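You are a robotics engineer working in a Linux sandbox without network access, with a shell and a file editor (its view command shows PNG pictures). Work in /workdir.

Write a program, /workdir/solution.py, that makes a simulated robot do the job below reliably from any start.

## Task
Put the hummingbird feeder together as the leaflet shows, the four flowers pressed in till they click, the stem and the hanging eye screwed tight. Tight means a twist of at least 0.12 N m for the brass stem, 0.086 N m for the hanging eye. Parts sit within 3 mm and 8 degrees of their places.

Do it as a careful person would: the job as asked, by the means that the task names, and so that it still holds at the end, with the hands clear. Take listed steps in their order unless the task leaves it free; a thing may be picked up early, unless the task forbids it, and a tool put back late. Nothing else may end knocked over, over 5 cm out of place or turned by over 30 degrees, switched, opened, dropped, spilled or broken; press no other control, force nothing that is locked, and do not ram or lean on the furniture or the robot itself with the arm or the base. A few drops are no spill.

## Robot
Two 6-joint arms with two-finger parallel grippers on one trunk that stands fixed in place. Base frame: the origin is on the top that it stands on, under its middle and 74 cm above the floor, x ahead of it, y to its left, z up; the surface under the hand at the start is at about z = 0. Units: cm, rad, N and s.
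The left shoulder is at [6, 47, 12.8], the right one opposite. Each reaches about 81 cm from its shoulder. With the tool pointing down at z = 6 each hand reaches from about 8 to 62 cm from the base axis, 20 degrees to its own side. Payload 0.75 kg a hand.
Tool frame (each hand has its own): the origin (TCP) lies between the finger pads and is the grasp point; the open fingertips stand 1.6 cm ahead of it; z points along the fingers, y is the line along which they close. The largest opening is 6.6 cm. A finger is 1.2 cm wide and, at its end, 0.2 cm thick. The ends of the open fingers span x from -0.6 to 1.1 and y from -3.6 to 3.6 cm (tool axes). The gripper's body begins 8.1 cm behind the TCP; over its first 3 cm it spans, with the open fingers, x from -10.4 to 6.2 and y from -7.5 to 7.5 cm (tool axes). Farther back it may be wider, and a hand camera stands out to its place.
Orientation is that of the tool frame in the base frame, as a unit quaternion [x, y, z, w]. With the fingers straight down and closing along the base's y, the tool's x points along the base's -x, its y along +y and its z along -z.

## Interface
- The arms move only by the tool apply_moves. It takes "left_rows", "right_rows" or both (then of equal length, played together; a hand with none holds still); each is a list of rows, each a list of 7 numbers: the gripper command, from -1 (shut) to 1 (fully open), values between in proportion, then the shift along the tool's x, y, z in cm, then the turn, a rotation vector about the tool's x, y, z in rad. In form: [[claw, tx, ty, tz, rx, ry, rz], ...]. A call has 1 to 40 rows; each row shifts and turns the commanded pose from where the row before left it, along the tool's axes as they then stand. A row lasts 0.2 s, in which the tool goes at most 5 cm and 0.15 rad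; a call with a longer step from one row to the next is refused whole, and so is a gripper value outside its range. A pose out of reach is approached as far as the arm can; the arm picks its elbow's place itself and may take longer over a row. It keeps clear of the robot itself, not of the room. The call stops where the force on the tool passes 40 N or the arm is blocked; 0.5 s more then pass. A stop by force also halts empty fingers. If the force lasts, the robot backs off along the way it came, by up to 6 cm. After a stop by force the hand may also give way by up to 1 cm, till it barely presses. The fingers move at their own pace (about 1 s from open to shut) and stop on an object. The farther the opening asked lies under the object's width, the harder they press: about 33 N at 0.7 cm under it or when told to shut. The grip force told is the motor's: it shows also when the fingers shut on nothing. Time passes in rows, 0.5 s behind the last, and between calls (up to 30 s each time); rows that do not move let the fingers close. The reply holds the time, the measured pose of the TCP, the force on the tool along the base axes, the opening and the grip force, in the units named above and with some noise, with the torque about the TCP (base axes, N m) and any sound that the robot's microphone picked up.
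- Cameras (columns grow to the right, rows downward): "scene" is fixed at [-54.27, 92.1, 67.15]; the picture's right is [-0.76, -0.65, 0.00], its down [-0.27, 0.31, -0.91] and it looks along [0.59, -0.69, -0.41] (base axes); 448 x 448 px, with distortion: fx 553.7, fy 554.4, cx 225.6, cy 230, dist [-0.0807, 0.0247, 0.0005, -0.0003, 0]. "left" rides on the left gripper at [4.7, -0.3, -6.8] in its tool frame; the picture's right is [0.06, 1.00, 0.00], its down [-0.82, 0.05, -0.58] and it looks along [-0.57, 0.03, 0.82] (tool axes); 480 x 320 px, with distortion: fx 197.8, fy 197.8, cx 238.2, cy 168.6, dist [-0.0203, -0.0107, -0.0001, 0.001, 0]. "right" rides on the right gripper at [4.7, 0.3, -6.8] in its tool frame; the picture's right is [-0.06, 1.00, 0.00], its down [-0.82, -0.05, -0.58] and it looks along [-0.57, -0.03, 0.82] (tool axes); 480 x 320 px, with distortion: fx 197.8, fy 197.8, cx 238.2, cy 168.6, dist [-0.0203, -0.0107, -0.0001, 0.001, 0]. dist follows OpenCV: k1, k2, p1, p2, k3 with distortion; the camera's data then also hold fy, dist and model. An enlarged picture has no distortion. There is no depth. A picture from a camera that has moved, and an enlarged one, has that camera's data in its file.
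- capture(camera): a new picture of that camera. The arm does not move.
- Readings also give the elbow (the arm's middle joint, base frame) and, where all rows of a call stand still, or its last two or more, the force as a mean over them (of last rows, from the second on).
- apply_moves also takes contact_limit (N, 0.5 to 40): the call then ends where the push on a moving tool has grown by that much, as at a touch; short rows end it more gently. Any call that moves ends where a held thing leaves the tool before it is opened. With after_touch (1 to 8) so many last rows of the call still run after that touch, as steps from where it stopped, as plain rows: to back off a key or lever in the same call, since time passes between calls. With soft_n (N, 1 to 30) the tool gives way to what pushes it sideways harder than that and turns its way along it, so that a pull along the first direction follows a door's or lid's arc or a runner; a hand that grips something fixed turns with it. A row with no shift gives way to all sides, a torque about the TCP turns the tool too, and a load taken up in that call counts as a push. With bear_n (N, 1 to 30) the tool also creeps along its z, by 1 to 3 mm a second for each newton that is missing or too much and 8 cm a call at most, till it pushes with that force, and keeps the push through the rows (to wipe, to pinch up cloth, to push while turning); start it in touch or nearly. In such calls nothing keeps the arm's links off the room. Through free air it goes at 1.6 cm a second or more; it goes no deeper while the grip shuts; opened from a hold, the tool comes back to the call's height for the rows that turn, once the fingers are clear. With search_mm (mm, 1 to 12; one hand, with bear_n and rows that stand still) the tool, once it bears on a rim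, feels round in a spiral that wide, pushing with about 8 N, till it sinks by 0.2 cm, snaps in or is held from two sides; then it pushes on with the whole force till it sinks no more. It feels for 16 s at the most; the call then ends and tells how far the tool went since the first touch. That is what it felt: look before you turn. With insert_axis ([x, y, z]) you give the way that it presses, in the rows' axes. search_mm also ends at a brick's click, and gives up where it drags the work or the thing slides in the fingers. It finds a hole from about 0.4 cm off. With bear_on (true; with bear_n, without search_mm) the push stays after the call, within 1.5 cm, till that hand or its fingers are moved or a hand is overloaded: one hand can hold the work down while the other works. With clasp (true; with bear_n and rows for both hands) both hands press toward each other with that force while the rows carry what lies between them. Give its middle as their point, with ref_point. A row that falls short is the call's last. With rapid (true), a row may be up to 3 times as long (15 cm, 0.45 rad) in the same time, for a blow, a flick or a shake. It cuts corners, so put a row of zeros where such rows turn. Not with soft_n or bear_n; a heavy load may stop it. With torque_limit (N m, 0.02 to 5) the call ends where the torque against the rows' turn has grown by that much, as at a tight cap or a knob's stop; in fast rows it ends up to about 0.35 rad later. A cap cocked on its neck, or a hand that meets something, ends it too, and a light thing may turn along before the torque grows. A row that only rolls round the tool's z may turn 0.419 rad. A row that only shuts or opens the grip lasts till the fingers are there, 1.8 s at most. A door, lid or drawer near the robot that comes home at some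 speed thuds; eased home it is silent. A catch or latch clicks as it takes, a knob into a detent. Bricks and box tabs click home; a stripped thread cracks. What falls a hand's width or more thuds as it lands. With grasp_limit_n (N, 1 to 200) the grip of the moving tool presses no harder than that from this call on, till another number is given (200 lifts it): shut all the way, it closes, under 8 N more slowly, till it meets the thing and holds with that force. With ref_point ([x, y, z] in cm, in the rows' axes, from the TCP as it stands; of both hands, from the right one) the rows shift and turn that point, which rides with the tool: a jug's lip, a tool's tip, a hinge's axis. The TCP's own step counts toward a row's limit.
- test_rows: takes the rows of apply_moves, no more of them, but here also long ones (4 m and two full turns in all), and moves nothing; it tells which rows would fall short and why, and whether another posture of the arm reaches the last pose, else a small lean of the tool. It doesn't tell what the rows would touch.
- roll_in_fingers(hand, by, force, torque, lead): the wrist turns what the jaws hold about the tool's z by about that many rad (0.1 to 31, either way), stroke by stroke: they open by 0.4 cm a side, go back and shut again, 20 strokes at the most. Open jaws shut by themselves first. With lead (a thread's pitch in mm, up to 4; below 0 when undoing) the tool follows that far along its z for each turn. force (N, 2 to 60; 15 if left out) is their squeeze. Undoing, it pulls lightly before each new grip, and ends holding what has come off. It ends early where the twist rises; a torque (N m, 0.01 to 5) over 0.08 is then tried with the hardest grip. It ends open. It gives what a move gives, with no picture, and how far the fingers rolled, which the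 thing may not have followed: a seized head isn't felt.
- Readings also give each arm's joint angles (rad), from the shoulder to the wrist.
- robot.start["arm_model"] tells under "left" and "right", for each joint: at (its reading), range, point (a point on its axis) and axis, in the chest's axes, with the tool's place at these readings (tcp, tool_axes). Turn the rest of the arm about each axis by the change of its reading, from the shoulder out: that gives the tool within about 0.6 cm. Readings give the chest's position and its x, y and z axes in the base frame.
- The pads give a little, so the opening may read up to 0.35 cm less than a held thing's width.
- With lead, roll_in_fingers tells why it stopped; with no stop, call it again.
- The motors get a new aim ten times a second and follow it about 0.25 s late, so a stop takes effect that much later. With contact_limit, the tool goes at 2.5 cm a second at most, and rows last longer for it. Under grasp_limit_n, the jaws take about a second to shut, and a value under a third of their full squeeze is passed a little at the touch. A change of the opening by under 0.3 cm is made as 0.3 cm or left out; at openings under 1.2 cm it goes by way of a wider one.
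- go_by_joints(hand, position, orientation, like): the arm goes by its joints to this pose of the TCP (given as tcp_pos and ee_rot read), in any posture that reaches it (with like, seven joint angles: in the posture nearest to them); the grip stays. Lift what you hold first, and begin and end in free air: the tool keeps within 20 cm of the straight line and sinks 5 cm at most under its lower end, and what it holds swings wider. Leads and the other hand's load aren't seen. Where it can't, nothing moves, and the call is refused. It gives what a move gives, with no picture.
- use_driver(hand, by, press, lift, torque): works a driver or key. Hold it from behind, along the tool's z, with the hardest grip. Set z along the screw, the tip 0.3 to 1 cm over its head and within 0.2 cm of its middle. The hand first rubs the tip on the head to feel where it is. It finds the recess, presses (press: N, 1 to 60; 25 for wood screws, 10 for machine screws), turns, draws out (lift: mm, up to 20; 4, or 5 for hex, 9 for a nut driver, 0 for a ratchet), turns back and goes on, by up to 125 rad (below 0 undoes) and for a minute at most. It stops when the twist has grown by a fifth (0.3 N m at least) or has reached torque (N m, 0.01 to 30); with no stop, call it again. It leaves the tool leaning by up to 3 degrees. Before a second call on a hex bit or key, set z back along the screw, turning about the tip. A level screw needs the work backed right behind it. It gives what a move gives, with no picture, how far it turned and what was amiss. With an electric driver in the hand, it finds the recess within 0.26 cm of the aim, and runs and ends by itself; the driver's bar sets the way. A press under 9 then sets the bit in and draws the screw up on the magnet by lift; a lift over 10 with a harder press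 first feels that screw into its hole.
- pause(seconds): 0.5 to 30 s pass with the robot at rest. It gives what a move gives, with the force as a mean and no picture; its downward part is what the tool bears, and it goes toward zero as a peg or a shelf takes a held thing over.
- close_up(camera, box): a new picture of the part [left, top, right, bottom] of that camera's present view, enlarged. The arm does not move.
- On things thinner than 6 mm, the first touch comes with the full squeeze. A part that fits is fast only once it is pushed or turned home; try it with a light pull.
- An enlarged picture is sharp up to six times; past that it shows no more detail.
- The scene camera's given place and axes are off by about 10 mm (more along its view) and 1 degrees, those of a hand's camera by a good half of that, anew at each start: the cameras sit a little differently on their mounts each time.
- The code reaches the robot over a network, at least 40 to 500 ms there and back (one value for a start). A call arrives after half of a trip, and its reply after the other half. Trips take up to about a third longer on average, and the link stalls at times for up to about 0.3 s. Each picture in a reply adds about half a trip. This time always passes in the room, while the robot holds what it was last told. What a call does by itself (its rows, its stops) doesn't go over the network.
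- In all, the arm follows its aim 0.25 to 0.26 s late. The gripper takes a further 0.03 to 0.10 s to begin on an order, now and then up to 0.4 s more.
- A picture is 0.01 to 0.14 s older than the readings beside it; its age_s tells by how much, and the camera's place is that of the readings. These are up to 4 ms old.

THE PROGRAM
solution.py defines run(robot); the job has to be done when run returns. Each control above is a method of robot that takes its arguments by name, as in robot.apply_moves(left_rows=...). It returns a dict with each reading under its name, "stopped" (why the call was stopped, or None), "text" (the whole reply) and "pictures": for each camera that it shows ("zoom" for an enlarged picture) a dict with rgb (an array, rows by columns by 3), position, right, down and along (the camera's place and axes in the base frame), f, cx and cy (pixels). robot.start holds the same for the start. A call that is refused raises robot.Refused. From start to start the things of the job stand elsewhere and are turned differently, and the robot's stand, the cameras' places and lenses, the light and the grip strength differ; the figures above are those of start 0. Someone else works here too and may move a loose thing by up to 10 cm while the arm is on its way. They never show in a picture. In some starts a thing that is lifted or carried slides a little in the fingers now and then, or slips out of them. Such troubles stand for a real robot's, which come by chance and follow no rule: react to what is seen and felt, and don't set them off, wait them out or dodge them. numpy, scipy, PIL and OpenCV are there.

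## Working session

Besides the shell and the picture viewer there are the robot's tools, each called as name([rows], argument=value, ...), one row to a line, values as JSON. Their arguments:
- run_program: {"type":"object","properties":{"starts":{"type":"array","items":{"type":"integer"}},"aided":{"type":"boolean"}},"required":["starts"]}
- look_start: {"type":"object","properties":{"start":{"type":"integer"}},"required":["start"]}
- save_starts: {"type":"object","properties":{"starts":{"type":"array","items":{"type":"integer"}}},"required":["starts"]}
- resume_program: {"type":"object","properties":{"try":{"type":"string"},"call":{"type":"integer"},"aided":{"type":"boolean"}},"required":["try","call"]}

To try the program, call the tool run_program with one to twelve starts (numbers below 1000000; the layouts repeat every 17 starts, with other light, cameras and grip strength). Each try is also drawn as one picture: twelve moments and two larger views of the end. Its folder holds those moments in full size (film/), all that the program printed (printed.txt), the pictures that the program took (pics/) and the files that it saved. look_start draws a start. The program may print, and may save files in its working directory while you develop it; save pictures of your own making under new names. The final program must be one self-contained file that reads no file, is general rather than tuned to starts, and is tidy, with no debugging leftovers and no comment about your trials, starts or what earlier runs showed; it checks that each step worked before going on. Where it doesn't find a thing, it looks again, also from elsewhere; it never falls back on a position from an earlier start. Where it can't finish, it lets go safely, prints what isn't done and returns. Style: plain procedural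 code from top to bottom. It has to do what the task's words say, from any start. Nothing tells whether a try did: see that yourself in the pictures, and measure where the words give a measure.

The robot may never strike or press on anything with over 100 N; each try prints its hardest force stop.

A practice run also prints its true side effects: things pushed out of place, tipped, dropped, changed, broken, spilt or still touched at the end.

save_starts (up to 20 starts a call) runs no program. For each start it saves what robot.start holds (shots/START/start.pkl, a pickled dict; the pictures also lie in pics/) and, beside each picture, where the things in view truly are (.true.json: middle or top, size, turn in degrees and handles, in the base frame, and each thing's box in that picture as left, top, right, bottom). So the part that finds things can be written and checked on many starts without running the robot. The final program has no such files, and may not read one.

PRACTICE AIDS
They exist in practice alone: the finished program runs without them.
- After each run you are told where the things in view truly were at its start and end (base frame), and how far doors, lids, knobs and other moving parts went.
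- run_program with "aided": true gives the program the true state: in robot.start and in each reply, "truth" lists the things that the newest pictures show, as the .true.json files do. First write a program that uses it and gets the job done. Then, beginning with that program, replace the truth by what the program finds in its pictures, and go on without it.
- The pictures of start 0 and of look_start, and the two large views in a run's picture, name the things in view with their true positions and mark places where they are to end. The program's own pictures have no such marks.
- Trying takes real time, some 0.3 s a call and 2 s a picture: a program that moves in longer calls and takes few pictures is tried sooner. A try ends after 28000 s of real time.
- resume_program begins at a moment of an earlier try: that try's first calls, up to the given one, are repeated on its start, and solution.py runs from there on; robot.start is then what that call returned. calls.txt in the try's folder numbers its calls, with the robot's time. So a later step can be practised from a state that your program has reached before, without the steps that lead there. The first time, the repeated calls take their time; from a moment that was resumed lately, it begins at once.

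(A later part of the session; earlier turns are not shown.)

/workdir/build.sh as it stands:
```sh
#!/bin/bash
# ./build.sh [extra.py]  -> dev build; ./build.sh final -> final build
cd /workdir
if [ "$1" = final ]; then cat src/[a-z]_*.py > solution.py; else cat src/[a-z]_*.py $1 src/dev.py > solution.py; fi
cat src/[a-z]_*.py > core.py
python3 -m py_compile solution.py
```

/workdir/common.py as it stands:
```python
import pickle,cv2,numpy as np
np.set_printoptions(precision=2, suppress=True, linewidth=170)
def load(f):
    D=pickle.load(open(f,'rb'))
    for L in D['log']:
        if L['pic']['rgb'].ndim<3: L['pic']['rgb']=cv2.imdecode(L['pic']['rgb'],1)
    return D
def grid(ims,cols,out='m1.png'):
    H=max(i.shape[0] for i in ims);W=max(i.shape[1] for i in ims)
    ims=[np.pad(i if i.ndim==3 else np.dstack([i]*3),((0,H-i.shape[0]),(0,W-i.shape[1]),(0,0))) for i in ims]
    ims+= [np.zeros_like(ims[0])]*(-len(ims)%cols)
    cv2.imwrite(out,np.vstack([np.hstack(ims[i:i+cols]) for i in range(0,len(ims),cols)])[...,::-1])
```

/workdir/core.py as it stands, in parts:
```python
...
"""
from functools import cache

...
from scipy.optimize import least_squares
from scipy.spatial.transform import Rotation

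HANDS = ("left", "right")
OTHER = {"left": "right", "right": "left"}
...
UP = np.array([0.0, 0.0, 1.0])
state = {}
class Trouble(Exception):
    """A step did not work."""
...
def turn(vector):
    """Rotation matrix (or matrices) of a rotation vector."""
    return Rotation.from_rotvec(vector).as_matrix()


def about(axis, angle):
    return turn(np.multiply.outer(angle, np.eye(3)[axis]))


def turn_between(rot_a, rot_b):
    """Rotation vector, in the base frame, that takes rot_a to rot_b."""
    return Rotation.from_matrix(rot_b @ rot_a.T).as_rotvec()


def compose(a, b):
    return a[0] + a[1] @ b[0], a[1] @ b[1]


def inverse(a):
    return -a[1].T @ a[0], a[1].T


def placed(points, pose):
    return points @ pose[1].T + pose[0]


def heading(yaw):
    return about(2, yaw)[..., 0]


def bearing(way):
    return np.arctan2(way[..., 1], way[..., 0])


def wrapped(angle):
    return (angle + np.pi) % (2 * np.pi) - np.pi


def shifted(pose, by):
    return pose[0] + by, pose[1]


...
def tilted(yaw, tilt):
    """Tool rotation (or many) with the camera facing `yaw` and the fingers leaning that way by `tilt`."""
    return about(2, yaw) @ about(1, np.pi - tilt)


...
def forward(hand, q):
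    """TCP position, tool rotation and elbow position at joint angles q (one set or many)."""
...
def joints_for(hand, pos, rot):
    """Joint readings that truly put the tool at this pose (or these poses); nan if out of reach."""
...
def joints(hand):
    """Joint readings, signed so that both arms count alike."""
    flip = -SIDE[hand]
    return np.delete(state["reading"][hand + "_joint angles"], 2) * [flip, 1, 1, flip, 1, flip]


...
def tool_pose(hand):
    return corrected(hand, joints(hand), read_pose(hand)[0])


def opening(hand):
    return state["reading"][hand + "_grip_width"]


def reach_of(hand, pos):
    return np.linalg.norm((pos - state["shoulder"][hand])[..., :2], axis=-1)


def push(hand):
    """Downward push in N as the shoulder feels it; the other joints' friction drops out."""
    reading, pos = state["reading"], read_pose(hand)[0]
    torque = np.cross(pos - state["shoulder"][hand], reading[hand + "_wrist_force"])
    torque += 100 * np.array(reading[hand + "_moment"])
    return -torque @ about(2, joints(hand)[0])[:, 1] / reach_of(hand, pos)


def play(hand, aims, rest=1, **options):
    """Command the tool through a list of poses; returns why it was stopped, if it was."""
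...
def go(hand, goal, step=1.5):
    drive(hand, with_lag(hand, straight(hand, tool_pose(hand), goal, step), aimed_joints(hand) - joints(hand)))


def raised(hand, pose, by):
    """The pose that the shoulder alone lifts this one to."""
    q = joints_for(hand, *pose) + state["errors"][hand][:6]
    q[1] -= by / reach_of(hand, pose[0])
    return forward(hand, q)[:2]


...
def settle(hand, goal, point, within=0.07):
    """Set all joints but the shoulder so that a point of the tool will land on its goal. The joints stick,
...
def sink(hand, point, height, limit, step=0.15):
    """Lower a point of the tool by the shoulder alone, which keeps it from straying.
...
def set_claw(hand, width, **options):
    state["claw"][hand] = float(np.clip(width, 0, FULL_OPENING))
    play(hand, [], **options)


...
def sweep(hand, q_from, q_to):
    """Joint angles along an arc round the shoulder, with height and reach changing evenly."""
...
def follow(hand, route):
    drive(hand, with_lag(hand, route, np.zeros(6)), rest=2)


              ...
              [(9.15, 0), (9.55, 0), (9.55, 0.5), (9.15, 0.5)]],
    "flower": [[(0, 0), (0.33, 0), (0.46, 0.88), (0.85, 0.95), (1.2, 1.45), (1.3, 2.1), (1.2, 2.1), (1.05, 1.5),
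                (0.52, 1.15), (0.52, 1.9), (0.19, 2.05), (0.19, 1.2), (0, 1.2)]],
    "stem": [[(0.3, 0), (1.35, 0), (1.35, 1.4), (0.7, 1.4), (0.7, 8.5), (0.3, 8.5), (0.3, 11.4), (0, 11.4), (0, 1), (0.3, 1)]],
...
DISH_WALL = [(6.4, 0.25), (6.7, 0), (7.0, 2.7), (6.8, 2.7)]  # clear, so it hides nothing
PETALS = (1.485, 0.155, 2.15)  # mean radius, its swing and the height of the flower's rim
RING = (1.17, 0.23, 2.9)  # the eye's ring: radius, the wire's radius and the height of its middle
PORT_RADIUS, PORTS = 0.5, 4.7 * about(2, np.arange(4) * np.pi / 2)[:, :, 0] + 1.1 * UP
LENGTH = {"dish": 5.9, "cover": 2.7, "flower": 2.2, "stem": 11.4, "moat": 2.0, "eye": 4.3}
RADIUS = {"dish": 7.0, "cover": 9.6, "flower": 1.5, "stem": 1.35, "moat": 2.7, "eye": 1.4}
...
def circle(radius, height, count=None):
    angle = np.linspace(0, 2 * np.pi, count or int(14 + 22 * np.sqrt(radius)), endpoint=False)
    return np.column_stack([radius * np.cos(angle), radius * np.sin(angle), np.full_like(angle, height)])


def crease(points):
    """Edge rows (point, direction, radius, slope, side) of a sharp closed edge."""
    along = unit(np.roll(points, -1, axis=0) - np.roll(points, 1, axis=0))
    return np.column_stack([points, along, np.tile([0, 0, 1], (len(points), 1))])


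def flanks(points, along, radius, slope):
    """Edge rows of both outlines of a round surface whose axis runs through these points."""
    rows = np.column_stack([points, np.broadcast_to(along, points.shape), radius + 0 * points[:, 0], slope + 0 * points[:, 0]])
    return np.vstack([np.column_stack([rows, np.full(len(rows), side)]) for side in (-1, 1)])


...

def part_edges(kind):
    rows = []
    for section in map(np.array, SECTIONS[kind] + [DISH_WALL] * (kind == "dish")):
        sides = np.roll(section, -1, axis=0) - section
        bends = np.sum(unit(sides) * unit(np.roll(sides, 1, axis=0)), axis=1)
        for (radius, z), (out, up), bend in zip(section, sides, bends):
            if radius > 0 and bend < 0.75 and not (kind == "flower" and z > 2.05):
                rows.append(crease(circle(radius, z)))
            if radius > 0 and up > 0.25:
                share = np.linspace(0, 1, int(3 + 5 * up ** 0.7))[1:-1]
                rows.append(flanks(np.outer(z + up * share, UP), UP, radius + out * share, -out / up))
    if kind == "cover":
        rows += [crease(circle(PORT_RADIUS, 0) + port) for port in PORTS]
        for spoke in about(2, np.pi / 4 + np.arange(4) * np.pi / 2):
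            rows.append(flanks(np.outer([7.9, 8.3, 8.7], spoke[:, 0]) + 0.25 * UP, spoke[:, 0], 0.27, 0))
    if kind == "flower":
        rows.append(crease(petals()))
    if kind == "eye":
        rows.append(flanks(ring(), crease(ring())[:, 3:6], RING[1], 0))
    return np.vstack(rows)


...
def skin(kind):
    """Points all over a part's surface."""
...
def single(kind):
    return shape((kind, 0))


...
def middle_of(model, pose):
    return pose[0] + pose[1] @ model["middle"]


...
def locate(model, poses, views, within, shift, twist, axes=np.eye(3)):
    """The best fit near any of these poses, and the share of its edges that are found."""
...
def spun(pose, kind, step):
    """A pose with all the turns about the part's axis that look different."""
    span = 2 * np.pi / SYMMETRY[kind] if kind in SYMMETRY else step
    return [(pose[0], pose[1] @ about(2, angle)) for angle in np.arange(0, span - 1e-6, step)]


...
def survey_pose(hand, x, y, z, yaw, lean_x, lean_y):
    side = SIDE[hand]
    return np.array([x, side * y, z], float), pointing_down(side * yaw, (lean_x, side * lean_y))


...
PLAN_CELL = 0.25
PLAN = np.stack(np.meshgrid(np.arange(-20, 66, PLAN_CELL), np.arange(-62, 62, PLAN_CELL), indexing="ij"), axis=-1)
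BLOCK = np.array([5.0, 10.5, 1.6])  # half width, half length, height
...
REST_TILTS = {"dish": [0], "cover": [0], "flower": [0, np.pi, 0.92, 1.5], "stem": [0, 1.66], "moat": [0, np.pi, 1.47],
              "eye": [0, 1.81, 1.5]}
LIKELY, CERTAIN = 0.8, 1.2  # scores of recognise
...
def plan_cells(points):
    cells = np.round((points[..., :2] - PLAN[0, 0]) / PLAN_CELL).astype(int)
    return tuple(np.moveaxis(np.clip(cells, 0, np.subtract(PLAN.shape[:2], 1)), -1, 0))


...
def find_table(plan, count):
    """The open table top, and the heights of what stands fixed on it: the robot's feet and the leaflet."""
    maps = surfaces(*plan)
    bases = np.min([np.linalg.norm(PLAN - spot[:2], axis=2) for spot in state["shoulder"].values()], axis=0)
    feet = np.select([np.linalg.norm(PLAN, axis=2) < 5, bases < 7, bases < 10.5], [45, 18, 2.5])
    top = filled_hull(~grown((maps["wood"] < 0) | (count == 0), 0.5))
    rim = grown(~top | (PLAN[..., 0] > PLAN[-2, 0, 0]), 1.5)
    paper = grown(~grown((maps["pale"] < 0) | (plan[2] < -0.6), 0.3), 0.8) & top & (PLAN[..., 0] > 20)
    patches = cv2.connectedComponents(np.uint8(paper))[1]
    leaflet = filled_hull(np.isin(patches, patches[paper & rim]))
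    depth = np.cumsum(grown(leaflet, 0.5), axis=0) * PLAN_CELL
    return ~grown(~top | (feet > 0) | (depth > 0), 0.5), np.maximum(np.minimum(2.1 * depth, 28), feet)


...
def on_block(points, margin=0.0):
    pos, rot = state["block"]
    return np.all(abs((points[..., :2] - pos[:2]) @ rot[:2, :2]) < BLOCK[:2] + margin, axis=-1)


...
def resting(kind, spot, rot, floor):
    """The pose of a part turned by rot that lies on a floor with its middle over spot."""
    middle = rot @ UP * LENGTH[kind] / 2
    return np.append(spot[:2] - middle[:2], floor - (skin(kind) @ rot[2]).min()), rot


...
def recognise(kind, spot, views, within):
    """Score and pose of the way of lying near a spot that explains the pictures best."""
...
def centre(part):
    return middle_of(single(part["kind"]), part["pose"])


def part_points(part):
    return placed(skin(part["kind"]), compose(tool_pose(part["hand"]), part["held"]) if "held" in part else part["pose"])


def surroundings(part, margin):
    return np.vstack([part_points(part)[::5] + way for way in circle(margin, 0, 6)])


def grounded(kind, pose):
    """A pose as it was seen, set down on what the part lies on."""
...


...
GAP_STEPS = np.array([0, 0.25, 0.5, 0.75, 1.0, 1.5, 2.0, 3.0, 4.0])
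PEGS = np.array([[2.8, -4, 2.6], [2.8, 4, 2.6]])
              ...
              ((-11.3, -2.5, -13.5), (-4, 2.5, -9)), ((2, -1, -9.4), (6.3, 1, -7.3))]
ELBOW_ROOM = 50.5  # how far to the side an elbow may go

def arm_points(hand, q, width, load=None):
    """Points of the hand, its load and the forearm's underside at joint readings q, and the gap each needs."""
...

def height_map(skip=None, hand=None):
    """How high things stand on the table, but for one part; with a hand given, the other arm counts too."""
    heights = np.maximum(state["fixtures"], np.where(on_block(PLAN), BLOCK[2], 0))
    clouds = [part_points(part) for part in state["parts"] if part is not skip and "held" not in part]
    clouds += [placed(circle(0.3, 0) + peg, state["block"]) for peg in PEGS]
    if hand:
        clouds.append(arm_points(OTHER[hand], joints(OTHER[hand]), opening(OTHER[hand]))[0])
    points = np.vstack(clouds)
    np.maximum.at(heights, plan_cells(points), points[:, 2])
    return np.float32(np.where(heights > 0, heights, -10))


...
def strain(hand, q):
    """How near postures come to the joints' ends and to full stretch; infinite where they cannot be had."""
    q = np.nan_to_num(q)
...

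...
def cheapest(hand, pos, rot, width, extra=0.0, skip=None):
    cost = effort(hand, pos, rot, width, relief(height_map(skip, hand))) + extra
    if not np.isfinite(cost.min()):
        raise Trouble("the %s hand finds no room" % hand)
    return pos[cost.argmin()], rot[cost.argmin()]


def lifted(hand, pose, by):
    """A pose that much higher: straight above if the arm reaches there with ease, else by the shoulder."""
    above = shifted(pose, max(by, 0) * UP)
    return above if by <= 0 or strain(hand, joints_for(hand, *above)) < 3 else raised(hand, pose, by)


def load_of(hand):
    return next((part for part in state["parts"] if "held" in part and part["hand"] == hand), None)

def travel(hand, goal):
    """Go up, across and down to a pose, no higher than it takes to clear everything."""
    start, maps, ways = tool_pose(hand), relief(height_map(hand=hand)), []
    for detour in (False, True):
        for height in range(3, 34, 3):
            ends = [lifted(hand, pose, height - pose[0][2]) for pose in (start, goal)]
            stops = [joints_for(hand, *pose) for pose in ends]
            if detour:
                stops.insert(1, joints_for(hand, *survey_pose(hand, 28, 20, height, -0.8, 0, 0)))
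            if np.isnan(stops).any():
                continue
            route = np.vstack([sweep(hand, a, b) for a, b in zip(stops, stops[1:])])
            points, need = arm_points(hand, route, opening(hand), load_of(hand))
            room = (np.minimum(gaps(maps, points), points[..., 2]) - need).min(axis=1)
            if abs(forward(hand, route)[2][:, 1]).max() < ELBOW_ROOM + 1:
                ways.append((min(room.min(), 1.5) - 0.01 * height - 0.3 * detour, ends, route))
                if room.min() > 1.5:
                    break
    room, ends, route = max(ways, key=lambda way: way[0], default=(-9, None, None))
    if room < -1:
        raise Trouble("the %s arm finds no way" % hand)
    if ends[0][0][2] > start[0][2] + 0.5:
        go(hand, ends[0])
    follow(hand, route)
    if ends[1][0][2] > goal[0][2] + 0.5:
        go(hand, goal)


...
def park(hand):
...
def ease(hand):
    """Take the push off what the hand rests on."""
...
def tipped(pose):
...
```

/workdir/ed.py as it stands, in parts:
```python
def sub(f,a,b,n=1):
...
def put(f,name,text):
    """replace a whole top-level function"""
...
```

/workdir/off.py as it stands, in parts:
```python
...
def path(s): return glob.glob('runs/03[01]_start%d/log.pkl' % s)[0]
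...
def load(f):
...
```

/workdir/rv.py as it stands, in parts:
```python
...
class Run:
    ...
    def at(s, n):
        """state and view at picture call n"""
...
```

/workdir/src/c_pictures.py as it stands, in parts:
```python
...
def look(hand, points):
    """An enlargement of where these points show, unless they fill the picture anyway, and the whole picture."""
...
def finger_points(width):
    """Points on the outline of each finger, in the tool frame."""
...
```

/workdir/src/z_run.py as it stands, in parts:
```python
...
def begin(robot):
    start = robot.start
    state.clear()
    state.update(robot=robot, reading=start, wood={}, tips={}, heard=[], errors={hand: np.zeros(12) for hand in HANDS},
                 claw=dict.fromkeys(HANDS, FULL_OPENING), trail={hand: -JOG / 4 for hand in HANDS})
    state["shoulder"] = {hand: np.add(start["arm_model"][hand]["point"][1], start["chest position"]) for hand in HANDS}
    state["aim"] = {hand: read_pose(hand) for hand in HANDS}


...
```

View /workdir/m1.png

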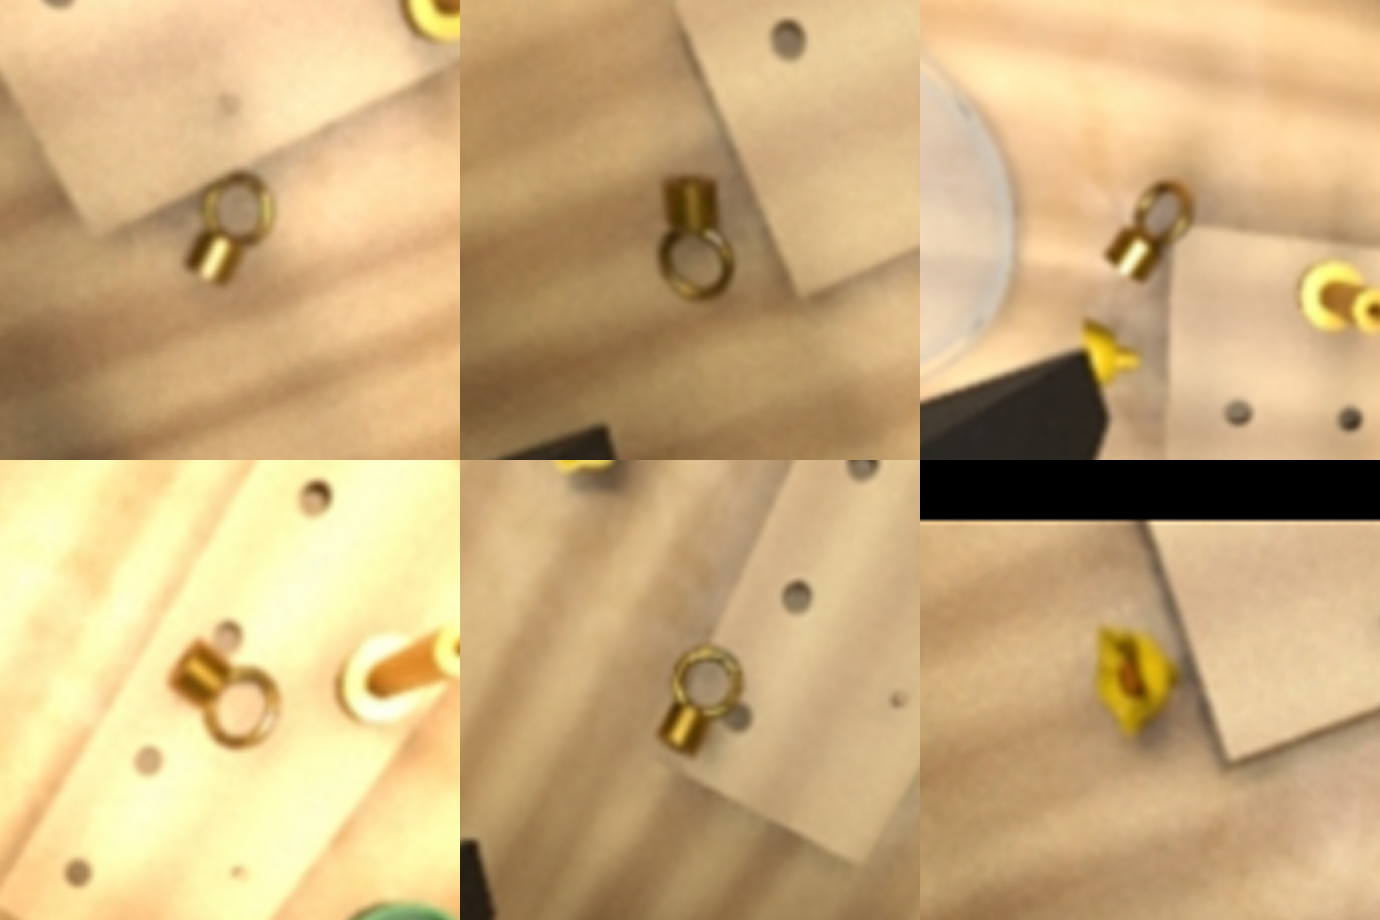

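```bash
cd /workdir && cat > tr.py <<'E'
"""truth of one kind over a run, printed when it changes: tr.py run kind [from] [to]"""
import pickle,sys,numpy as np
D=pickle.load(open('runs/%s/log.pkl'%sys.argv[1],'rb')); seen=[]
a=int(sys.argv[3]) if len(sys.argv)>3 else 0; b=int(sys.argv[4]) if len(sys.argv)>4 else 9999
for n,(name,kw,r) in enumerate(D['log'],1):
    for t in r.get('truth') or []:
        if sys.argv[2] in t['name']:
            k=np.array(t['centre']+[t['tilt']/20])
            if not any(abs(k-s).max()<float(sys.argv[5] if len(sys.argv)>5 else 0.15) for s in seen[-8:]):
                seen.append(k)
                if a<=n<=b: print(n,t['centre'],'t',t['tilt'],'yaw',t['yaw'])
E
python3 tr.py 033_start15 flower 390 800 0.35 | tr '\n' ';'; echo; grep -v '^\s*$' runs/033_start15/printed.txt | awk '$1>=472 && $1<=536' | grep -v -E 'sight_loose|====' | cut -c1-150 | sed 's/  */ /g'
```

```text
390 [26.5, 0.9, 4.2] t 1 yaw -84.0;398 [26.6, 1.0, 3.8] t 0 yaw -85.0;411 [23.1, -3.5, 3.4] t 0 yaw 177.0;411 [17.5, 0.1, 3.4] t 0 yaw -180.0;411 [26.7, 2.0, 3.7] t 5 yaw -87.0;412 [30.6, -1.0, 3.0] t 0 yaw 101.0;491 [10.5, -5.4, 4.9] t 4 yaw -167.0;494 [9.8, -9.4, 31.6] t 40 yaw -171.0;495 [23.1, 0.7, 31.9] t 29 yaw 107.0;496 [24.3, 3.5, 7.5] t 4 yaw 103.0;497 [24.4, 3.6, 6.9] t 4 yaw 103.0;498 [22.8, -3.8, 3.4] t 0 yaw 174.0;498 [17.4, 0.1, 3.4] t 0 yaw 178.0;500 [21.4, 5.5, 5.4] t 3 yaw 103.0;501 [30.6, -1.0, 3.0] t 0 yaw 101.0;501 [21.8, 6.0, 6.3] t 3 yaw 103.0;504 [21.3, 5.4, 4.5] t 2 yaw 103.0;506 [21.2, 5.3, 3.9] t 1 yaw 103.0;525 [23.3, -3.4, 3.4] t 0 yaw 175.0;525 [17.9, 0.4, 3.4] t 0 yaw 178.0;525 [31.1, -0.6, 3.0] t 0 yaw 103.0;525 [21.7, 5.8, 3.6] t 2 yaw 101.0;636 [31.1, -1.1, 2.9] t 0 yaw 100.0;652 [22.8, -3.4, 3.4] t 0 yaw 169.0;652 [17.8, 1.0, 3.4] t 0 yaw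 172.0;652 [22.2, 6.0, 3.5] t 0 yaw 92.0;668 [30.7, -1.5, 2.9] t 0 yaw 96.0;684 [22.4, -3.3, 3.4] t 0 yaw 166.0;698 [17.6, 1.4, 3.4] t 0 yaw 169.0;701 [30.3, -1.7, 2.9] t 0 yaw 93.0;724 [21.9, -2.9, 3.4] t 0 yaw 162.0;724 [17.4, 2.0, 3.4] t 0 yaw 165.0;724 [22.3, 6.5, 3.5] t 0 yaw 85.0;739 [17.3, 2.4, 3.4] t 0 yaw 163.0;739 [29.8, -1.9, 2.9] t 0 yaw 88.0;740 [21.5, -2.7, 3.4] t 0 yaw 160.0;769 [21.1, -2.5, 3.4] t 0 yaw 157.0;769 [17.1, 2.8, 3.4] t 0 yaw 160.0;769 [29.4, -2.1, 3.0] t 0 yaw 85.0;786 [29.4, -2.5, 2.9] t 0 yaw 85.0;794 [22.7, 6.6, 3.5] t 0 yaw 77.0;798 [20.7, -2.5, 3.5] t 1 yaw 152.0;798 [29.0, -2.8, 2.9] t 0 yaw 81.0;799 [17.1, 3.2, 3.5] t 1 yaw 155.0;
 472 751 look_around: cover0[22 1] dish0[22 1] flower0[18 3] flower0[26 0] flower0[20 -3] moat1[ 45 -20] stem0[ 29 -16] flower0[11 -5] eye91[15
 472 751 take flower
 478 788 identify: right 1.50 flower [10.58 -4.66 0.8 ] t0 | true t0 err [ 0.08 0.44 -0.3 ] grip {'cost': 1.5, 'yaw': 0.26, 'tilt': -0.15, 're
 489 798 sink: True gap -0.23 R tip [10.42 -4.97 0.7 ] push -1.7 w 4.79
 493 801 sight_held: 0.66 flower [10.54 -4.98 4.6 ] t1 | true t4 err [ 0.04 0.42 -0.4 ] held [-0.06 0.04 2.49] ax [ 0.15 -0.03]
 493 801 take: R tip [10.33 -5.04 4.49] push -7.3 w 2.68 True skew -0.16 foot [-0.06 0.04 2.49]
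 493 801 enter flower
 499 817 sight_held: 0.60 flower [24.38 3.9 6.52] t2 | true t4 err [-0.02 0.3 -0.38] held [-0.08 0.04 2.49] ax [ 0.15 -0.03]
 499 817 sight_feeder: 0.69 cover [22.03 1.16 3.36] t1 | true t0 err [ 0.03 0.36 -0.14] lean [0. 0.01]
 499 817 aim: move [ 2.61 2.55 -2.36] true z -2.50
 506 826 sink: True gap -0.02 R tip [21.12 5.8 3.43] push -3.2 w 2.68
 508 826 sight_held: 0.63 flower [21.2 5.57 3.54] t1 | true t1 err [ 0. 0.27 -0.36] held [-0.11 0.05 2.49] ax [ 0.16 -0.03]
 508 826 sight_feeder: 0.47 cover [22.02 1.09 3.27] t0 | true t0 err [-0.08 0.39 -0.23] lean [-0.01 -0. ]
 508 826 aim: move [0.13 1.01 0.57] true z 0.40
 521 838 press_home: False R tip [21.19 5.95 3.14] push 30.8 w 2.67
 527 843 sight_feeder: 0.60 cover [22.47 1.48 3.22] t1 | true t0 err [-0.03 0.38 -0.28] lean [-0.01 0.01]
```

```bash
cd /workdir && cat > cl.py <<'E'
"""raw calls: cl.py run a b [hand]"""
from rv import *
R=Run(sys.argv[1])
for n in range(int(sys.argv[2]),int(sys.argv[3])+1):
    name,kw,r=R.log[n-1]
    try: R.at(n)
    except KeyError: pass
    hs=[h for h in C.HANDS if h+'_rows' in kw] or sys.argv[4:]
    print(n,name[:7],'%.1f'%r.get('clock',0),*['%s rows %d tip %s push %.1f w %.2f F %s M %s'%(h[0],len(kw.get(h+'_rows',[])),C.placed(C.TIP,C.tool_pose(h)),C.push(h),C.opening(h),r[h+'_wrist_force'],r[h+'_moment']) for h in hs if h+'_moment' in r],*r['heard'],(r.get('stopped') or '')[:60])
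E
python3 cl.py 033_start15 405 414; python3 rv.py 033_start15 411 412 2>&1 | tail -1
```

```text
405 apply_m 601.8 r rows 1 tip [26.7   1.49  3.21] push 22.2 w 2.58 F [-5.4, -15.5, 24.2] M [0.39, 0.22, 0.01] 
406 apply_m 602.6 r rows 1 tip [26.71  1.49  3.2 ] push 22.3 w 2.58 F [-6.1, -18.8, 24.5] M [0.6, 0.3, 0.15] 
407 apply_m 603.5 r rows 1 tip [26.71  1.5   3.21] push 24.5 w 2.58 F [-8.4, -23.1, 27.4] M [0.62, 0.26, 0.09] 
408 apply_m 604.5 r rows 1 tip [26.71  1.52  3.21] push 16.8 w 2.58 F [-5.7, -18.7, 18.9] M [0.52, 0.07, 0.2] 
409 apply_m 605.4 r rows 1 tip [26.72  1.51  3.19] push 20.4 w 2.58 F [0.1, 7.1, 19.8] M [-0.08, 0.2, -0.16] 
410 apply_m 606.2 r rows 1 tip [26.72  1.52  3.19] push 13.7 w 2.58 F [-0.3, 4.9, 13.1] M [0.05, 0.09, 0.08] 
411 apply_m 607.7 r rows 1 tip [27.    1.38  3.21] push 13.9 w 4.70 F [2.1, 6.9, 13.2] M [-0.07, 0.14, -0.1] 
412 apply_m 609.4 r rows 5 tip [26.2   0.96  8.09] push -6.8 w 4.79 F [0.6, -1.2, -7.4] M [0.3, -0.05, 0.14] 
413 capture 0.0 
414 apply_m 610.9 l rows 1 tip [32.62 38.1  24.27] push -0.6 w 6.60 F [-0.4, -1.1, -1.0] M [0.02, -0.12, 0.08] 
TypeError: 'NoneType' object is not subscriptable
```

```bash
cd /workdir && cat > /tmp/e1.py <<'E'
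import sys; sys.path.insert(0,'/workdir')
from ed import *
sub('a_','from functools import cache','from collections import namedtuple\nfrom functools import cache')
sub('a_','from scipy.spatial.transform import Rotation','from scipy.spatial import KDTree\nfrom scipy.spatial.transform import Rotation')
# shapes
sub('d_','''    "flower": [[(0, 0), (0.33, 0), (0.46, 0.88), (0.85, 0.95), (1.2, 1.45), (1.3, 2.1), (1.2, 2.1), (1.05, 1.5),
                (0.52, 1.15), (0.52, 1.9), (0.19, 2.05), (0.19, 1.2), (0, 1.2)]],''','''    "flower": [[(0, 0), (0.32, 0), (0.45, 0.88), (0.83, 0.95), (1.17, 1.45), (1.27, 2.15), (1.15, 2.15),
                (0.6, 1.52), (0.5, 2.0), (0.19, 2.1), (0.19, 1.2), (0, 1.2)]],''')
sub('d_','PETALS = (1.485, 0.155, 2.15)','PETALS = (1.45, 0.174, 2.2)')
sub('d_','not (kind == "flower" and z > 2.05)','not (kind == "flower" and z > 2.1)')
sub('d_','''        rows += [crease(circle(PORT_RADIUS, 0) + port) for port in PORTS]
        for spoke in about(2, np.pi / 4 + np.arange(4) * np.pi / 2):
            rows.append(flanks(np.outer([7.9, 8.3, 8.7], spoke[:, 0]) + 0.25 * UP, spoke[:, 0], 0.27, 0))
''','''        rows += spokes() + [crease(circle(PORT_RADIUS, 0) + port) for port in PORTS]
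''')
sub('d_','def part_edges(kind):','''def spokes():
    ways = heading(np.pi / 4 + np.arange(4) * np.pi / 2)
    return [flanks(np.outer(np.arange(7.8, 9, 0.2), way) + 0.25 * UP, way, 0.27, 0) for way in ways]


def part_edges(kind):''')
E
python3 /tmp/e1.py; ./build.sh; cat > q4.py <<'E'
from off import *
from common import grid
S=pickle.load(open('flowers.pkl','rb'))
C.tool_at=lambda v:v['tool']
E=[]; m=C.single('flower')
for run,n,name,pose,v,T in S:
    v['rgb']=np.float32(v['rgb']); v['colours']={'yellow':np.float32(v['colours']['yellow'])}
    p,sh=C.locate(m,C.spun(pose,'flower',0.2),[v],0.7,[.3,.3,.3],[.06,.06,.15],v['tool'][1])
    if T: E.append((*(C.middle_of(m,p)-T['centre']),np.degrees(C.tipped(p))-T['tilt'],sh,name=='sight_held',int(run[9:])))
    v.pop('rgb'); v.pop('colours')
E=np.array(E)
for r in np.unique(E[:,6]):
  for h in (0,1): F=E[(E[:,5]==h)&(E[:,6]==r)][:,:5]; print(int(r),h,len(F),F.mean(0),F.std(0),F[:,4].min().round(2))
E
python3 q4.py; python3 - <<'E'
from rv import *
R=Run('033_start9')
for n in (354,414):
    R.at(n); p=C.arm_points('right',C.joints('right'),4.8)[0]; print(p[p[:,1].argmin()], C.state['shoulder'])
E
```

```text
9 0 3 [-0.06 -0.21  0.04  0.11  0.86] [0.03 0.06 0.02 0.01 0.01] 0.85
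9 1 14 [-0.08 -0.19  0.01 -0.02  0.82] [0.04 0.08 0.05 0.49 0.01] 0.8
10 0 4 [0.23 0.09 0.09 0.23 0.84] [0.06 0.05 0.03 0.03 0.02] 0.82
10 1 29 [ 0.21  0.12  0.03 -0.56  0.75] [0.06 0.08 0.07 0.79 0.05] 0.59
12 0 6 [ 0.27 -0.35 -0.    0.3   0.86] [0.02 0.1  0.04 0.09 0.01] 0.84
12 1 22 [ 0.28 -0.35 -0.02 -0.08  0.82] [0.07 0.12 0.1  0.46 0.03] 0.7
13 0 4 [0.95 0.16 0.06 0.76 0.83] [0.05 0.05 0.02 0.42 0.02] 0.81
13 1 18 [ 0.93  0.18 -0.01 -0.06  0.78] [0.06 0.05 0.04 0.44 0.03] 0.72
15 0 4 [ 0.    0.36 -0.12  1.4   0.84] [0.04 0.04 0.05 1.26 0.01] 0.82
15 1 18 [-0.03  0.38 -0.19  0.33  0.78] [0.06 0.05 0.04 1.11 0.02] 0.74
[ 25.74 -60.75  41.52] {'left': array([ 5.99, 46.98, 12.81]), 'right': array([  5.99, -47.02,  12.81])}
[ 25.83 -60.71  41.95] {'left': array([ 5.99, 46.98, 12.81]), 'right': array([  5.99, -47.02,  12.81])}
```

```bash
cd /workdir && cat > /tmp/e2.py <<'E'
import sys; sys.path.insert(0,'/workdir')
from ed import *
# ---- room
put('h_','height_map','''
def height_map(skip=None):
    """How high the fixtures, the block's pegs and all parts but one stand on the table."""
    heights = state["fixtures"].copy()
    clouds = [part_points(part) for part in state["parts"] if part is not skip and "held" not in part]
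    points = np.vstack(clouds + [placed(circle(0.3, 0) + peg, state["block"]) for peg in PEGS])
    np.maximum.at(heights, plan_cells(points), points[:, 2])
    return np.float32(np.where(heights > 0, heights, -10))
''')
put('h_','relief','''
def obstacles(hand=None, skip=None):
    """For each spot of the table the greatest height within each of GAP_STEPS, and, for a hand, the other arm."""
    heights, sizes = height_map(skip), 2 * np.round(GAP_STEPS[1:] / PLAN_CELL).astype(int) + 1
    relief = np.dstack([cv2.dilate(heights, cv2.getStructuringElement(cv2.MORPH_ELLIPSE, (size, size))) for size in sizes])
    other = OTHER.get(hand)
    return relief, other and KDTree(arm_points(other, joints(other), opening(other), load_of(other))[0])
''')
put('h_','gaps','''
def gaps(around, points):
    """How far these points are from the obstacles around and from the block."""
    relief, other_arm = around
    gap = np.hypot(np.maximum(points[..., 2:] - relief[plan_cells(points)], 0), GAP_STEPS[:-1]).min(axis=-1)
    gap = np.minimum(gap, np.linalg.norm(np.maximum(abs(placed(points, inverse(state["block"]))) - BLOCK, 0), axis=-1))
    if other_arm:
        gap = np.minimum(gap, other_arm.query(points, distance_upper_bound=4.5)[0] - 0.5)
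    return np.maximum(gap, 1e-3)
''')
put('h_','effort','''
def effort(hand, pos, rot, width, around):
    """The cost of each of these tool poses, by strain and by lack of room; infinite where there is none.
    After a setback the costs are stirred, so that what has failed is not tried in just the same way again."""
    q = joints_for(hand, pos, rot)
    cost = strain(hand, q) + min(state["setbacks"], 2) * np.random.default_rng(state["setbacks"]).random(len(q))
    able = np.isfinite(cost)
    if able.any():
        points, need = arm_points(hand, q[able], width)
        tight = need / gaps(around, points)
        free = (tight.max(axis=1) < 1.4) & (points[..., 2] > 0.6 * need).all(axis=1)
        cost[able] += np.where(free, 2 * tight.max(axis=1) ** 2 + 0.03 * (tight ** 4).sum(axis=1), np.inf)
    return cost
''')
sub('h_','relief(height_map(skip, hand))','obstacles(hand, skip)')
put('h_','lifted','''
def lifted(hand, pose, by):
    """A pose that much higher, leaning in or out as far as the arm needs to get there with ease."""
    pos, leans = pose[0] + max(by, 0) * UP, np.arange(-10, 11) * 0.08 * (by > 0)
    rots = turn(np.outer(leans, heading(joints_for(hand, *pose)[0] + np.pi / 2))) @ pose[1]
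    return pos, rots[np.argmin(strain(hand, joints_for(hand, pos, rots)) + 10 * abs(leans) + (leans != 0))]
''')
put('h_','travel','''
def travel(hand, goal):
    """Go up, across and down to a pose; with a load, no higher than it takes to clear everything."""
    start, around, ways = tool_pose(hand), obstacles(hand), []
    for detour in (False, True):
        for height in range(3, 34, 3):
            ends = [lifted(hand, pose, height - pose[0][2]) for pose in (start, goal)]
            stops = [joints_for(hand, *pose) for pose in ends]
            if detour:
                stops.insert(1, joints_for(hand, *survey_pose(hand, 28, 20, height, -0.8, 0, 0)))
            if np.isnan(stops).any():
                continue
            route = np.vstack([sweep(hand, a, b) for a, b in zip(stops, stops[1:])])
            points, need = arm_points(hand, route, opening(hand), load_of(hand))
            room = min((np.minimum(gaps(around, points), points[..., 2]) - need).min(), 1.5)
            if abs(forward(hand, route)[2][:, 1]).max() < ELBOW_ROOM + 1:
                ways.append((room - 0.01 * abs(height - (0 if load_of(hand) else 14)) - 0.3 * detour, ends, route))
    room, ends, route = max(ways, key=lambda way: way[0], default=(-9, None, None))
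    if room < -1:
        raise Trouble("the %s arm finds no way" % hand)
    if ends[0][0][2] > start[0][2] + 0.5:
        go(hand, ends[0])
    follow(hand, route)
    if ends[1][0][2] > goal[0][2] + 0.5:
        go(hand, goal)
''')
sub('h_','ELBOW_ROOM = 50.5  # how far to the side an elbow may go','ELBOW_ROOM = 50.5  # how far to the side an elbow may go')
sub('g_','''    feet = np.select([np.linalg.norm(PLAN, axis=2) < 5, bases < 7, bases < 10.5], [45, 18, 2.5])''','''    feet = np.select([abs(PLAN[..., 1]) > 57, np.linalg.norm(PLAN, axis=2) < 5, bases < 7, bases < 10.5], [90, 45, 18, 2.5])''')
sub('g_','''the heights of what stands fixed on it: the robot's feet and the leaflet.''','''the heights of what stands fixed there: walls, the robot's feet and the leaflet.''')
sub('z_','heard=[], ','heard=[], setbacks=0, ')
E
python3 /tmp/e2.py
cat > src/i_handling.py <<'E'


# ---------------------------------------------------------------- picking up and putting down

# Where a part is gripped along its axis, how deep between the fingers, its width there, the opening to come with
# and that for tight spots, the greatest squeeze, and by how much the fingers may be out of line with its axis.
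Grip = namedtuple("Grip", "along depth width wide narrow squeeze skew")
GRIPS = {"dish": Grip(3.6, 1.2, 1.75, 4.4, 3.0, 200, 0.46), "cover": Grip(2.2, 0.8, 3.4, 5.6, 4.6, 200, 0.31),
         "flower": Grip(1.8, 0.5, 2.7, 4.8, 3.8, 200, 0.48), "stem": Grip(6.6, 1.2, 1.3, 4.0, 2.4, 200, 0.08),
         "moat": Grip(1.6, 0.9, 5.33, 6.6, 6.2, 15, 0.31), "eye": Grip(0.9, 0.55, 1.8, 4.0, 2.8, 200, 0.08)}
TILTS = np.array([-0.66, -0.55, -0.45, -0.3, -0.15, 0, 0.15, 0.3, 0.45, 0.6, 0.75, 0.87])
YAWS = np.arange(24) * np.pi / 12
TIP, PAD = np.array([0.3, 0, 1.55]), np.array([0.3, 0, 0])
RIGHTS_ITSELF = 0.36  # a part let go at less than this tilt comes to stand
WORK_REACH = 54.0


def tipped(pose):
    return np.arccos(np.clip(pose[1][2, 2], -1, 1))


def grip_poses(kind, pose, yaw, tilt):
    """Tool poses that grip a part, with the fingertips clear of what it lies on."""
    rot = tilted(yaw, tilt)
    along = 4.5 if kind == "stem" and tipped(pose) > 0.5 else GRIPS[kind].along
    tip = placed(along * UP, pose) + GRIPS[kind].depth * rot[..., 2]
    tip[..., 2] = np.maximum(tip[..., 2], placed(skin(kind), pose)[:, 2].min() + 0.3 + 0.55 * abs(np.sin(tilt)))
    return tip - rot @ TIP, rot


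def best_grip(kind, pose, around, hovering=None):
    """The grip that holds a part ready for its seat, or else one to set it down in a better way."""
    axis = pose[1][:, 2]
    if 0.25 < tipped(pose) < 2.9:
        yaws = bearing(axis) + np.array([0, np.pi])
    else:
        yaws = bearing(pose[1][:, 0]) + np.pi / 8 * np.array([-1, 1, 7, 9]) if kind == "eye" else YAWS
    yaws, tilts = (each.ravel() for each in np.meshgrid(yaws, TILTS))
    skew = wrapped(np.arctan2(heading(yaws) @ axis, axis[2]) + tilts)
    righting = np.clip(skew, TILTS[0], TILTS[-1])
    left = abs(skew - righting)
    gains = left < (1.75 if tipped(pose) > 2.5 else RIGHTS_ITSELF)
    pos, rot = grip_poses(kind, pose, yaws, tilts)
    grips = []
    for hand in HANDS:
        ready = (abs(skew) <= GRIPS[kind].skew) & (reach_of(hand, state["site"]) < WORK_REACH)
        extra = np.where(ready, 8 * skew ** 2, np.where(gains, 8 + 4 * left, 18) + tilts ** 2)
        extra += 0.3 * np.sin(yaws - bearing(pose[0] - state["shoulder"][hand])) ** 2
        if hand == hovering:
            extra += 0.7 * np.linalg.norm(turn_between(tool_pose(hand)[1], rot), axis=1) - 1.5
        for width, risk in ((GRIPS[kind].wide, 0), (GRIPS[kind].narrow, 2)):
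            cost = effort(hand, pos, rot, width, around) + extra + risk
            best = cost.argmin()
            grips.append({"cost": cost[best], "hand": hand, "yaw": yaws[best], "tilt": tilts[best], "opening": width,
                          "ready": ready[best], "putting tilt": np.where(gains, righting, tilts)[best]})
    return min(grips, key=lambda grip: grip["cost"])


def easiest(parts):
    return min(parts, key=lambda part: best_grip(part["kind"], part["pose"], obstacles(skip=part))["cost"])


def identify(hand, part):
    """Look down at a part and note how it lies."""
    views = look(hand, surroundings(part, 1.5))
    score, pose = recognise(part["kind"], centre(part), views[:1], 2.0)
    if score < LIKELY:
        raise Trouble("the %s is not where it was" % part["kind"])
    part["pose"] = grounded(part["kind"], pose)


def sight_standing(views, part):
    """Where these pictures show a part that is not held and whose pose is nearly known."""
    poses = spun(part["pose"], part["kind"], 0.15) if tipped(part["pose"]) < 0.25 else [part["pose"]]
    pose, share = locate(single(part["kind"]), poses, views[:1], 0.8, [0.5, 0.5, 0.2], [0.03, 0.03, 0.1])
    if share < 0.3:
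        raise Trouble("the %s is not where it was" % part["kind"])
    return pose


def gripped(part):
    return abs(opening(part["hand"]) - GRIPS[part["kind"]].width) < 0.6


def sight_held(view, part):
    """Note how a part sits in the fingers, where it may have slid, swung or spun; returns its pose."""
    kind, tool = part["kind"], tool_pose(part["hand"])
    swings = [(TIP - rot @ TIP, rot) for rot in about(1, np.arange(-8, 9) * (0.1 if RADIUS[kind] == LENGTH[kind] else 0.04))]
    poses = [compose(tool, compose(swing, part["held"])) for swing in swings]
    poses += [compose(tool, shifted(part["held"], slide * UP)) for slide in (-0.5, 0.5, 1.0)]
    poses += spun(compose(tool, part["held"]), kind, 0.15)
    pose, share = locate(single(kind), poses, [view], 0.7, [0.3, 0.15, 0.2], [0.04, 0.06, 0.15], tool[1])
    if share < 0.3 or not gripped(part):
        raise Trouble("the %s does not sit in the fingers as it should" % kind)
    part["held"] = compose(inverse(tool), pose)
    return pose


def hover(part):
    """Bring a hand above a part, set for the best grip on it as the close view shows it; returns that grip."""
    kind, hand, looked_from = part["kind"], None, None
    for _ in range(6):
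        grip = best_grip(kind, part["pose"], obstacles(skip=part), hand)
        if not np.isfinite(grip["cost"]):
            raise Trouble("no hand can get at the %s" % kind)
        goal = grip_poses(kind, part["pose"], grip["yaw"], grip["tilt"])
        if grip["hand"] == hand and np.linalg.norm(placed(-5 * UP, goal) - placed(-5 * UP, looked_from)) < 2 \
                and np.linalg.norm(turn_between(goal[1], looked_from[1])) < 0.4:
            return grip
        hand, looked_from = grip["hand"], goal
        park(OTHER[hand])
        set_claw(hand, GRIPS[kind].wide)
        travel(hand, lifted(hand, goal, part_points(part)[:, 2].max() + 3.5 - placed(TIP, goal)[2]))
        identify(hand, part)
    raise Trouble("the pictures disagree on how the %s lies" % kind)


def take(part):
    """Pick up a part; returns the hand and whether it holds the part ready for its seat."""
    kind, grip = part["kind"], hover(part)
    hand = grip["hand"]
    go(hand, raised(hand, grip_poses(kind, part["pose"], grip["yaw"], grip["tilt"]), 2.5))
    seen = sight_standing(look(hand, surroundings(part, 0.5)), part)
    goal = grip_poses(kind, seen, grip["yaw"], grip["tilt"])
    state["claw"][hand] = grip["opening"]
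    play(hand, [], rest=grip["opening"] != GRIPS[kind].wide)
    settle(hand, goal, TIP, 0.1)
    if not sink(hand, TIP, placed(TIP, goal)[2], 11, 0.5) and placed(TIP, tool_pose(hand))[2] > placed(TIP, goal)[2] + 0.5:
        raise Trouble("the fingers came down on something beside the %s" % kind)
    ease(hand)
    set_claw(hand, 0, grasp_limit_n=GRIPS[kind].squeeze)
    if abs(opening(hand) - GRIPS[kind].width) > 0.6:
        raise Trouble("the fingers missed the %s" % kind)
    held = compose(inverse(tool_pose(hand)), seen)
    part.update({"hand": hand, "held": shifted(held, [0, -placed(GRIPS[kind].along * UP, held)[1], 0]),
                 "putting tilt": grip["putting tilt"]})
    go(hand, lifted(hand, tool_pose(hand), 4))
    sight_held(look(hand, surroundings(part, 0.5))[0], part)
    return hand, grip["ready"] and abs(skew_of(part)) < GRIPS[kind].skew + 0.1


def skew_of(part):
    """The tilt of the tool at which the held part is upright."""
    axis = part["held"][1][:, 2]
    return np.arctan2(-axis[0], -axis[2])


def let_go(hand, part):
    """Open the fingers and draw them back from a part that has been set down."""
    ease(hand)
    part["pose"] = compose(tool_pose(hand), part.pop("held"))
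    set_claw(hand, GRIPS[part["kind"]].wide)
    withdraw(hand)


def withdraw(hand):
    pos, rot = tool_pose(hand)
    go(hand, lifted(hand, (pos - 4 * abs(rot[2, 0]) * rot[:, 2], rot), 4))


def lying_after(kind, pose):
    """How a part comes to rest when it is let go in this pose."""
    tilts = [tilt for tilt in REST_TILTS[kind] if 0 < tilt < 3]
    tilt = np.pi if tipped(pose) > 2.5 else tilts[0] if tilts and tipped(pose) > RIGHTS_ITSELF else 0
    rot = about(2, bearing(pose[1][:, 2]) + np.pi / 2) @ about(0, tilt) if tilt else about(2, bearing(pose[1][:, 0]))
    return resting(kind, middle_of(single(kind), pose), rot, 0)


def put_down(hand, part, spots):
    """Set the held part down on the best of these spots, turned so that it is easy to take again."""
    kind, (foot, held_rot), around = part["kind"], part["held"], obstacles(hand)
    tilt = skew_of(part) if abs(skew_of(part) - part["putting tilt"]) < 0.35 else part["putting tilt"]
    options = []
    for rot in tilted(YAWS, np.clip(tilt, TILTS[0], TILTS[-1])):
        pos = spots + resting(kind, np.zeros(3), rot @ held_rot, 0)[0] - rot @ foot
        pos[:, 2] = np.maximum(pos[:, 2], 0.4 - (np.vstack(finger_points(GRIPS[kind].wide)) @ rot[2]).min())
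        cost = effort(hand, pos, np.broadcast_to(rot, (len(pos), 3, 3)), GRIPS[kind].wide, around)
        cost += 0.03 * np.linalg.norm(pos - tool_pose(hand)[0], axis=1) + 0.002 * (reach_of(hand, spots) - 38) ** 2
        if reach_of(hand, state["site"]) >= WORK_REACH:
            cost += np.maximum(reach_of(OTHER[hand], spots) - 52, 0)
        options += [(cost[i], (pos[i], rot)) for i in np.argsort(cost)[:4] if np.isfinite(cost[i])]
    if not options:
        raise Trouble("there is no room to set the %s down" % kind)
    if tipped(compose(options[0][1], part["held"])) > RIGHTS_ITSELF:
        options = [(cost + best_grip(kind, lying_after(kind, compose(goal, part["held"])), around)["cost"], goal)
                   for cost, goal in options]
    goal = min(options, key=lambda option: option[0])[1]
    travel(hand, lifted(hand, goal, 4))
    go(hand, raised(hand, goal, 2.0))
    settle(hand, goal, TIP, 0.3)
    sink(hand, TIP, placed(TIP, goal)[2] - 1.2, 9, 0.3)
    let_go(hand, part)
    part["pose"] = lying_after(kind, part["pose"])


def put_aside(hand, part):
    """Set the held part down on open table, away from where the feeder is built."""
    size = max(RADIUS[part["kind"]], LENGTH[part["kind"]] / 2)
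    room = distance_transform_edt((height_map() < 0) & state["table"] & ~on_block(PLAN), sampling=PLAN_CELL)[::10, ::10]
    spots = np.pad(PLAN[::10, ::10], ((0, 0), (0, 0), (0, 1)))
    room = np.minimum(room, np.linalg.norm(spots - state["site"], axis=2) - RADIUS["cover"])
    room[(reach_of(hand, spots) > 56) | (reach_of(hand, spots) < 20)] = 0
    put_down(hand, part, spots[room > max(min(room.max() - 2, size + 4), size + 1)])


def loose(kind):
    return [part for part in state["parts"] if part["kind"] == kind and "seat" not in part]


def fetch(kind):
    """Get a part of this kind into a hand, ready for its seat; it is turned over on the table as often as that takes."""
    if not loose(kind):
        raise Trouble("no %s is to be seen" % kind)
    part = easiest(loose(kind))
    for _ in range(6):
        hand, ready = take(part)
        if ready:
            return hand, part
        put_aside(hand, part)
    raise Trouble("the %s does not come to lie so that it can be fitted" % kind)
E
python3 - <<'E'
import sys; sys.path.insert(0,'/workdir')
from ed import *
sub('i_','np.arange(-8, 9) * (0.1 if RADIUS[kind] == LENGTH[kind] else 0.04))]','np.arange(-8, 9) * 0.04)]')
sub('i_','''    state["claw"][hand] = grip["opening"]
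    play(hand, [], rest=grip["opening"] != GRIPS[kind].wide)
''','''    if grip["opening"] != GRIPS[kind].wide:
        set_claw(hand, grip["opening"])
''')
E
```

```text
(no output)
```

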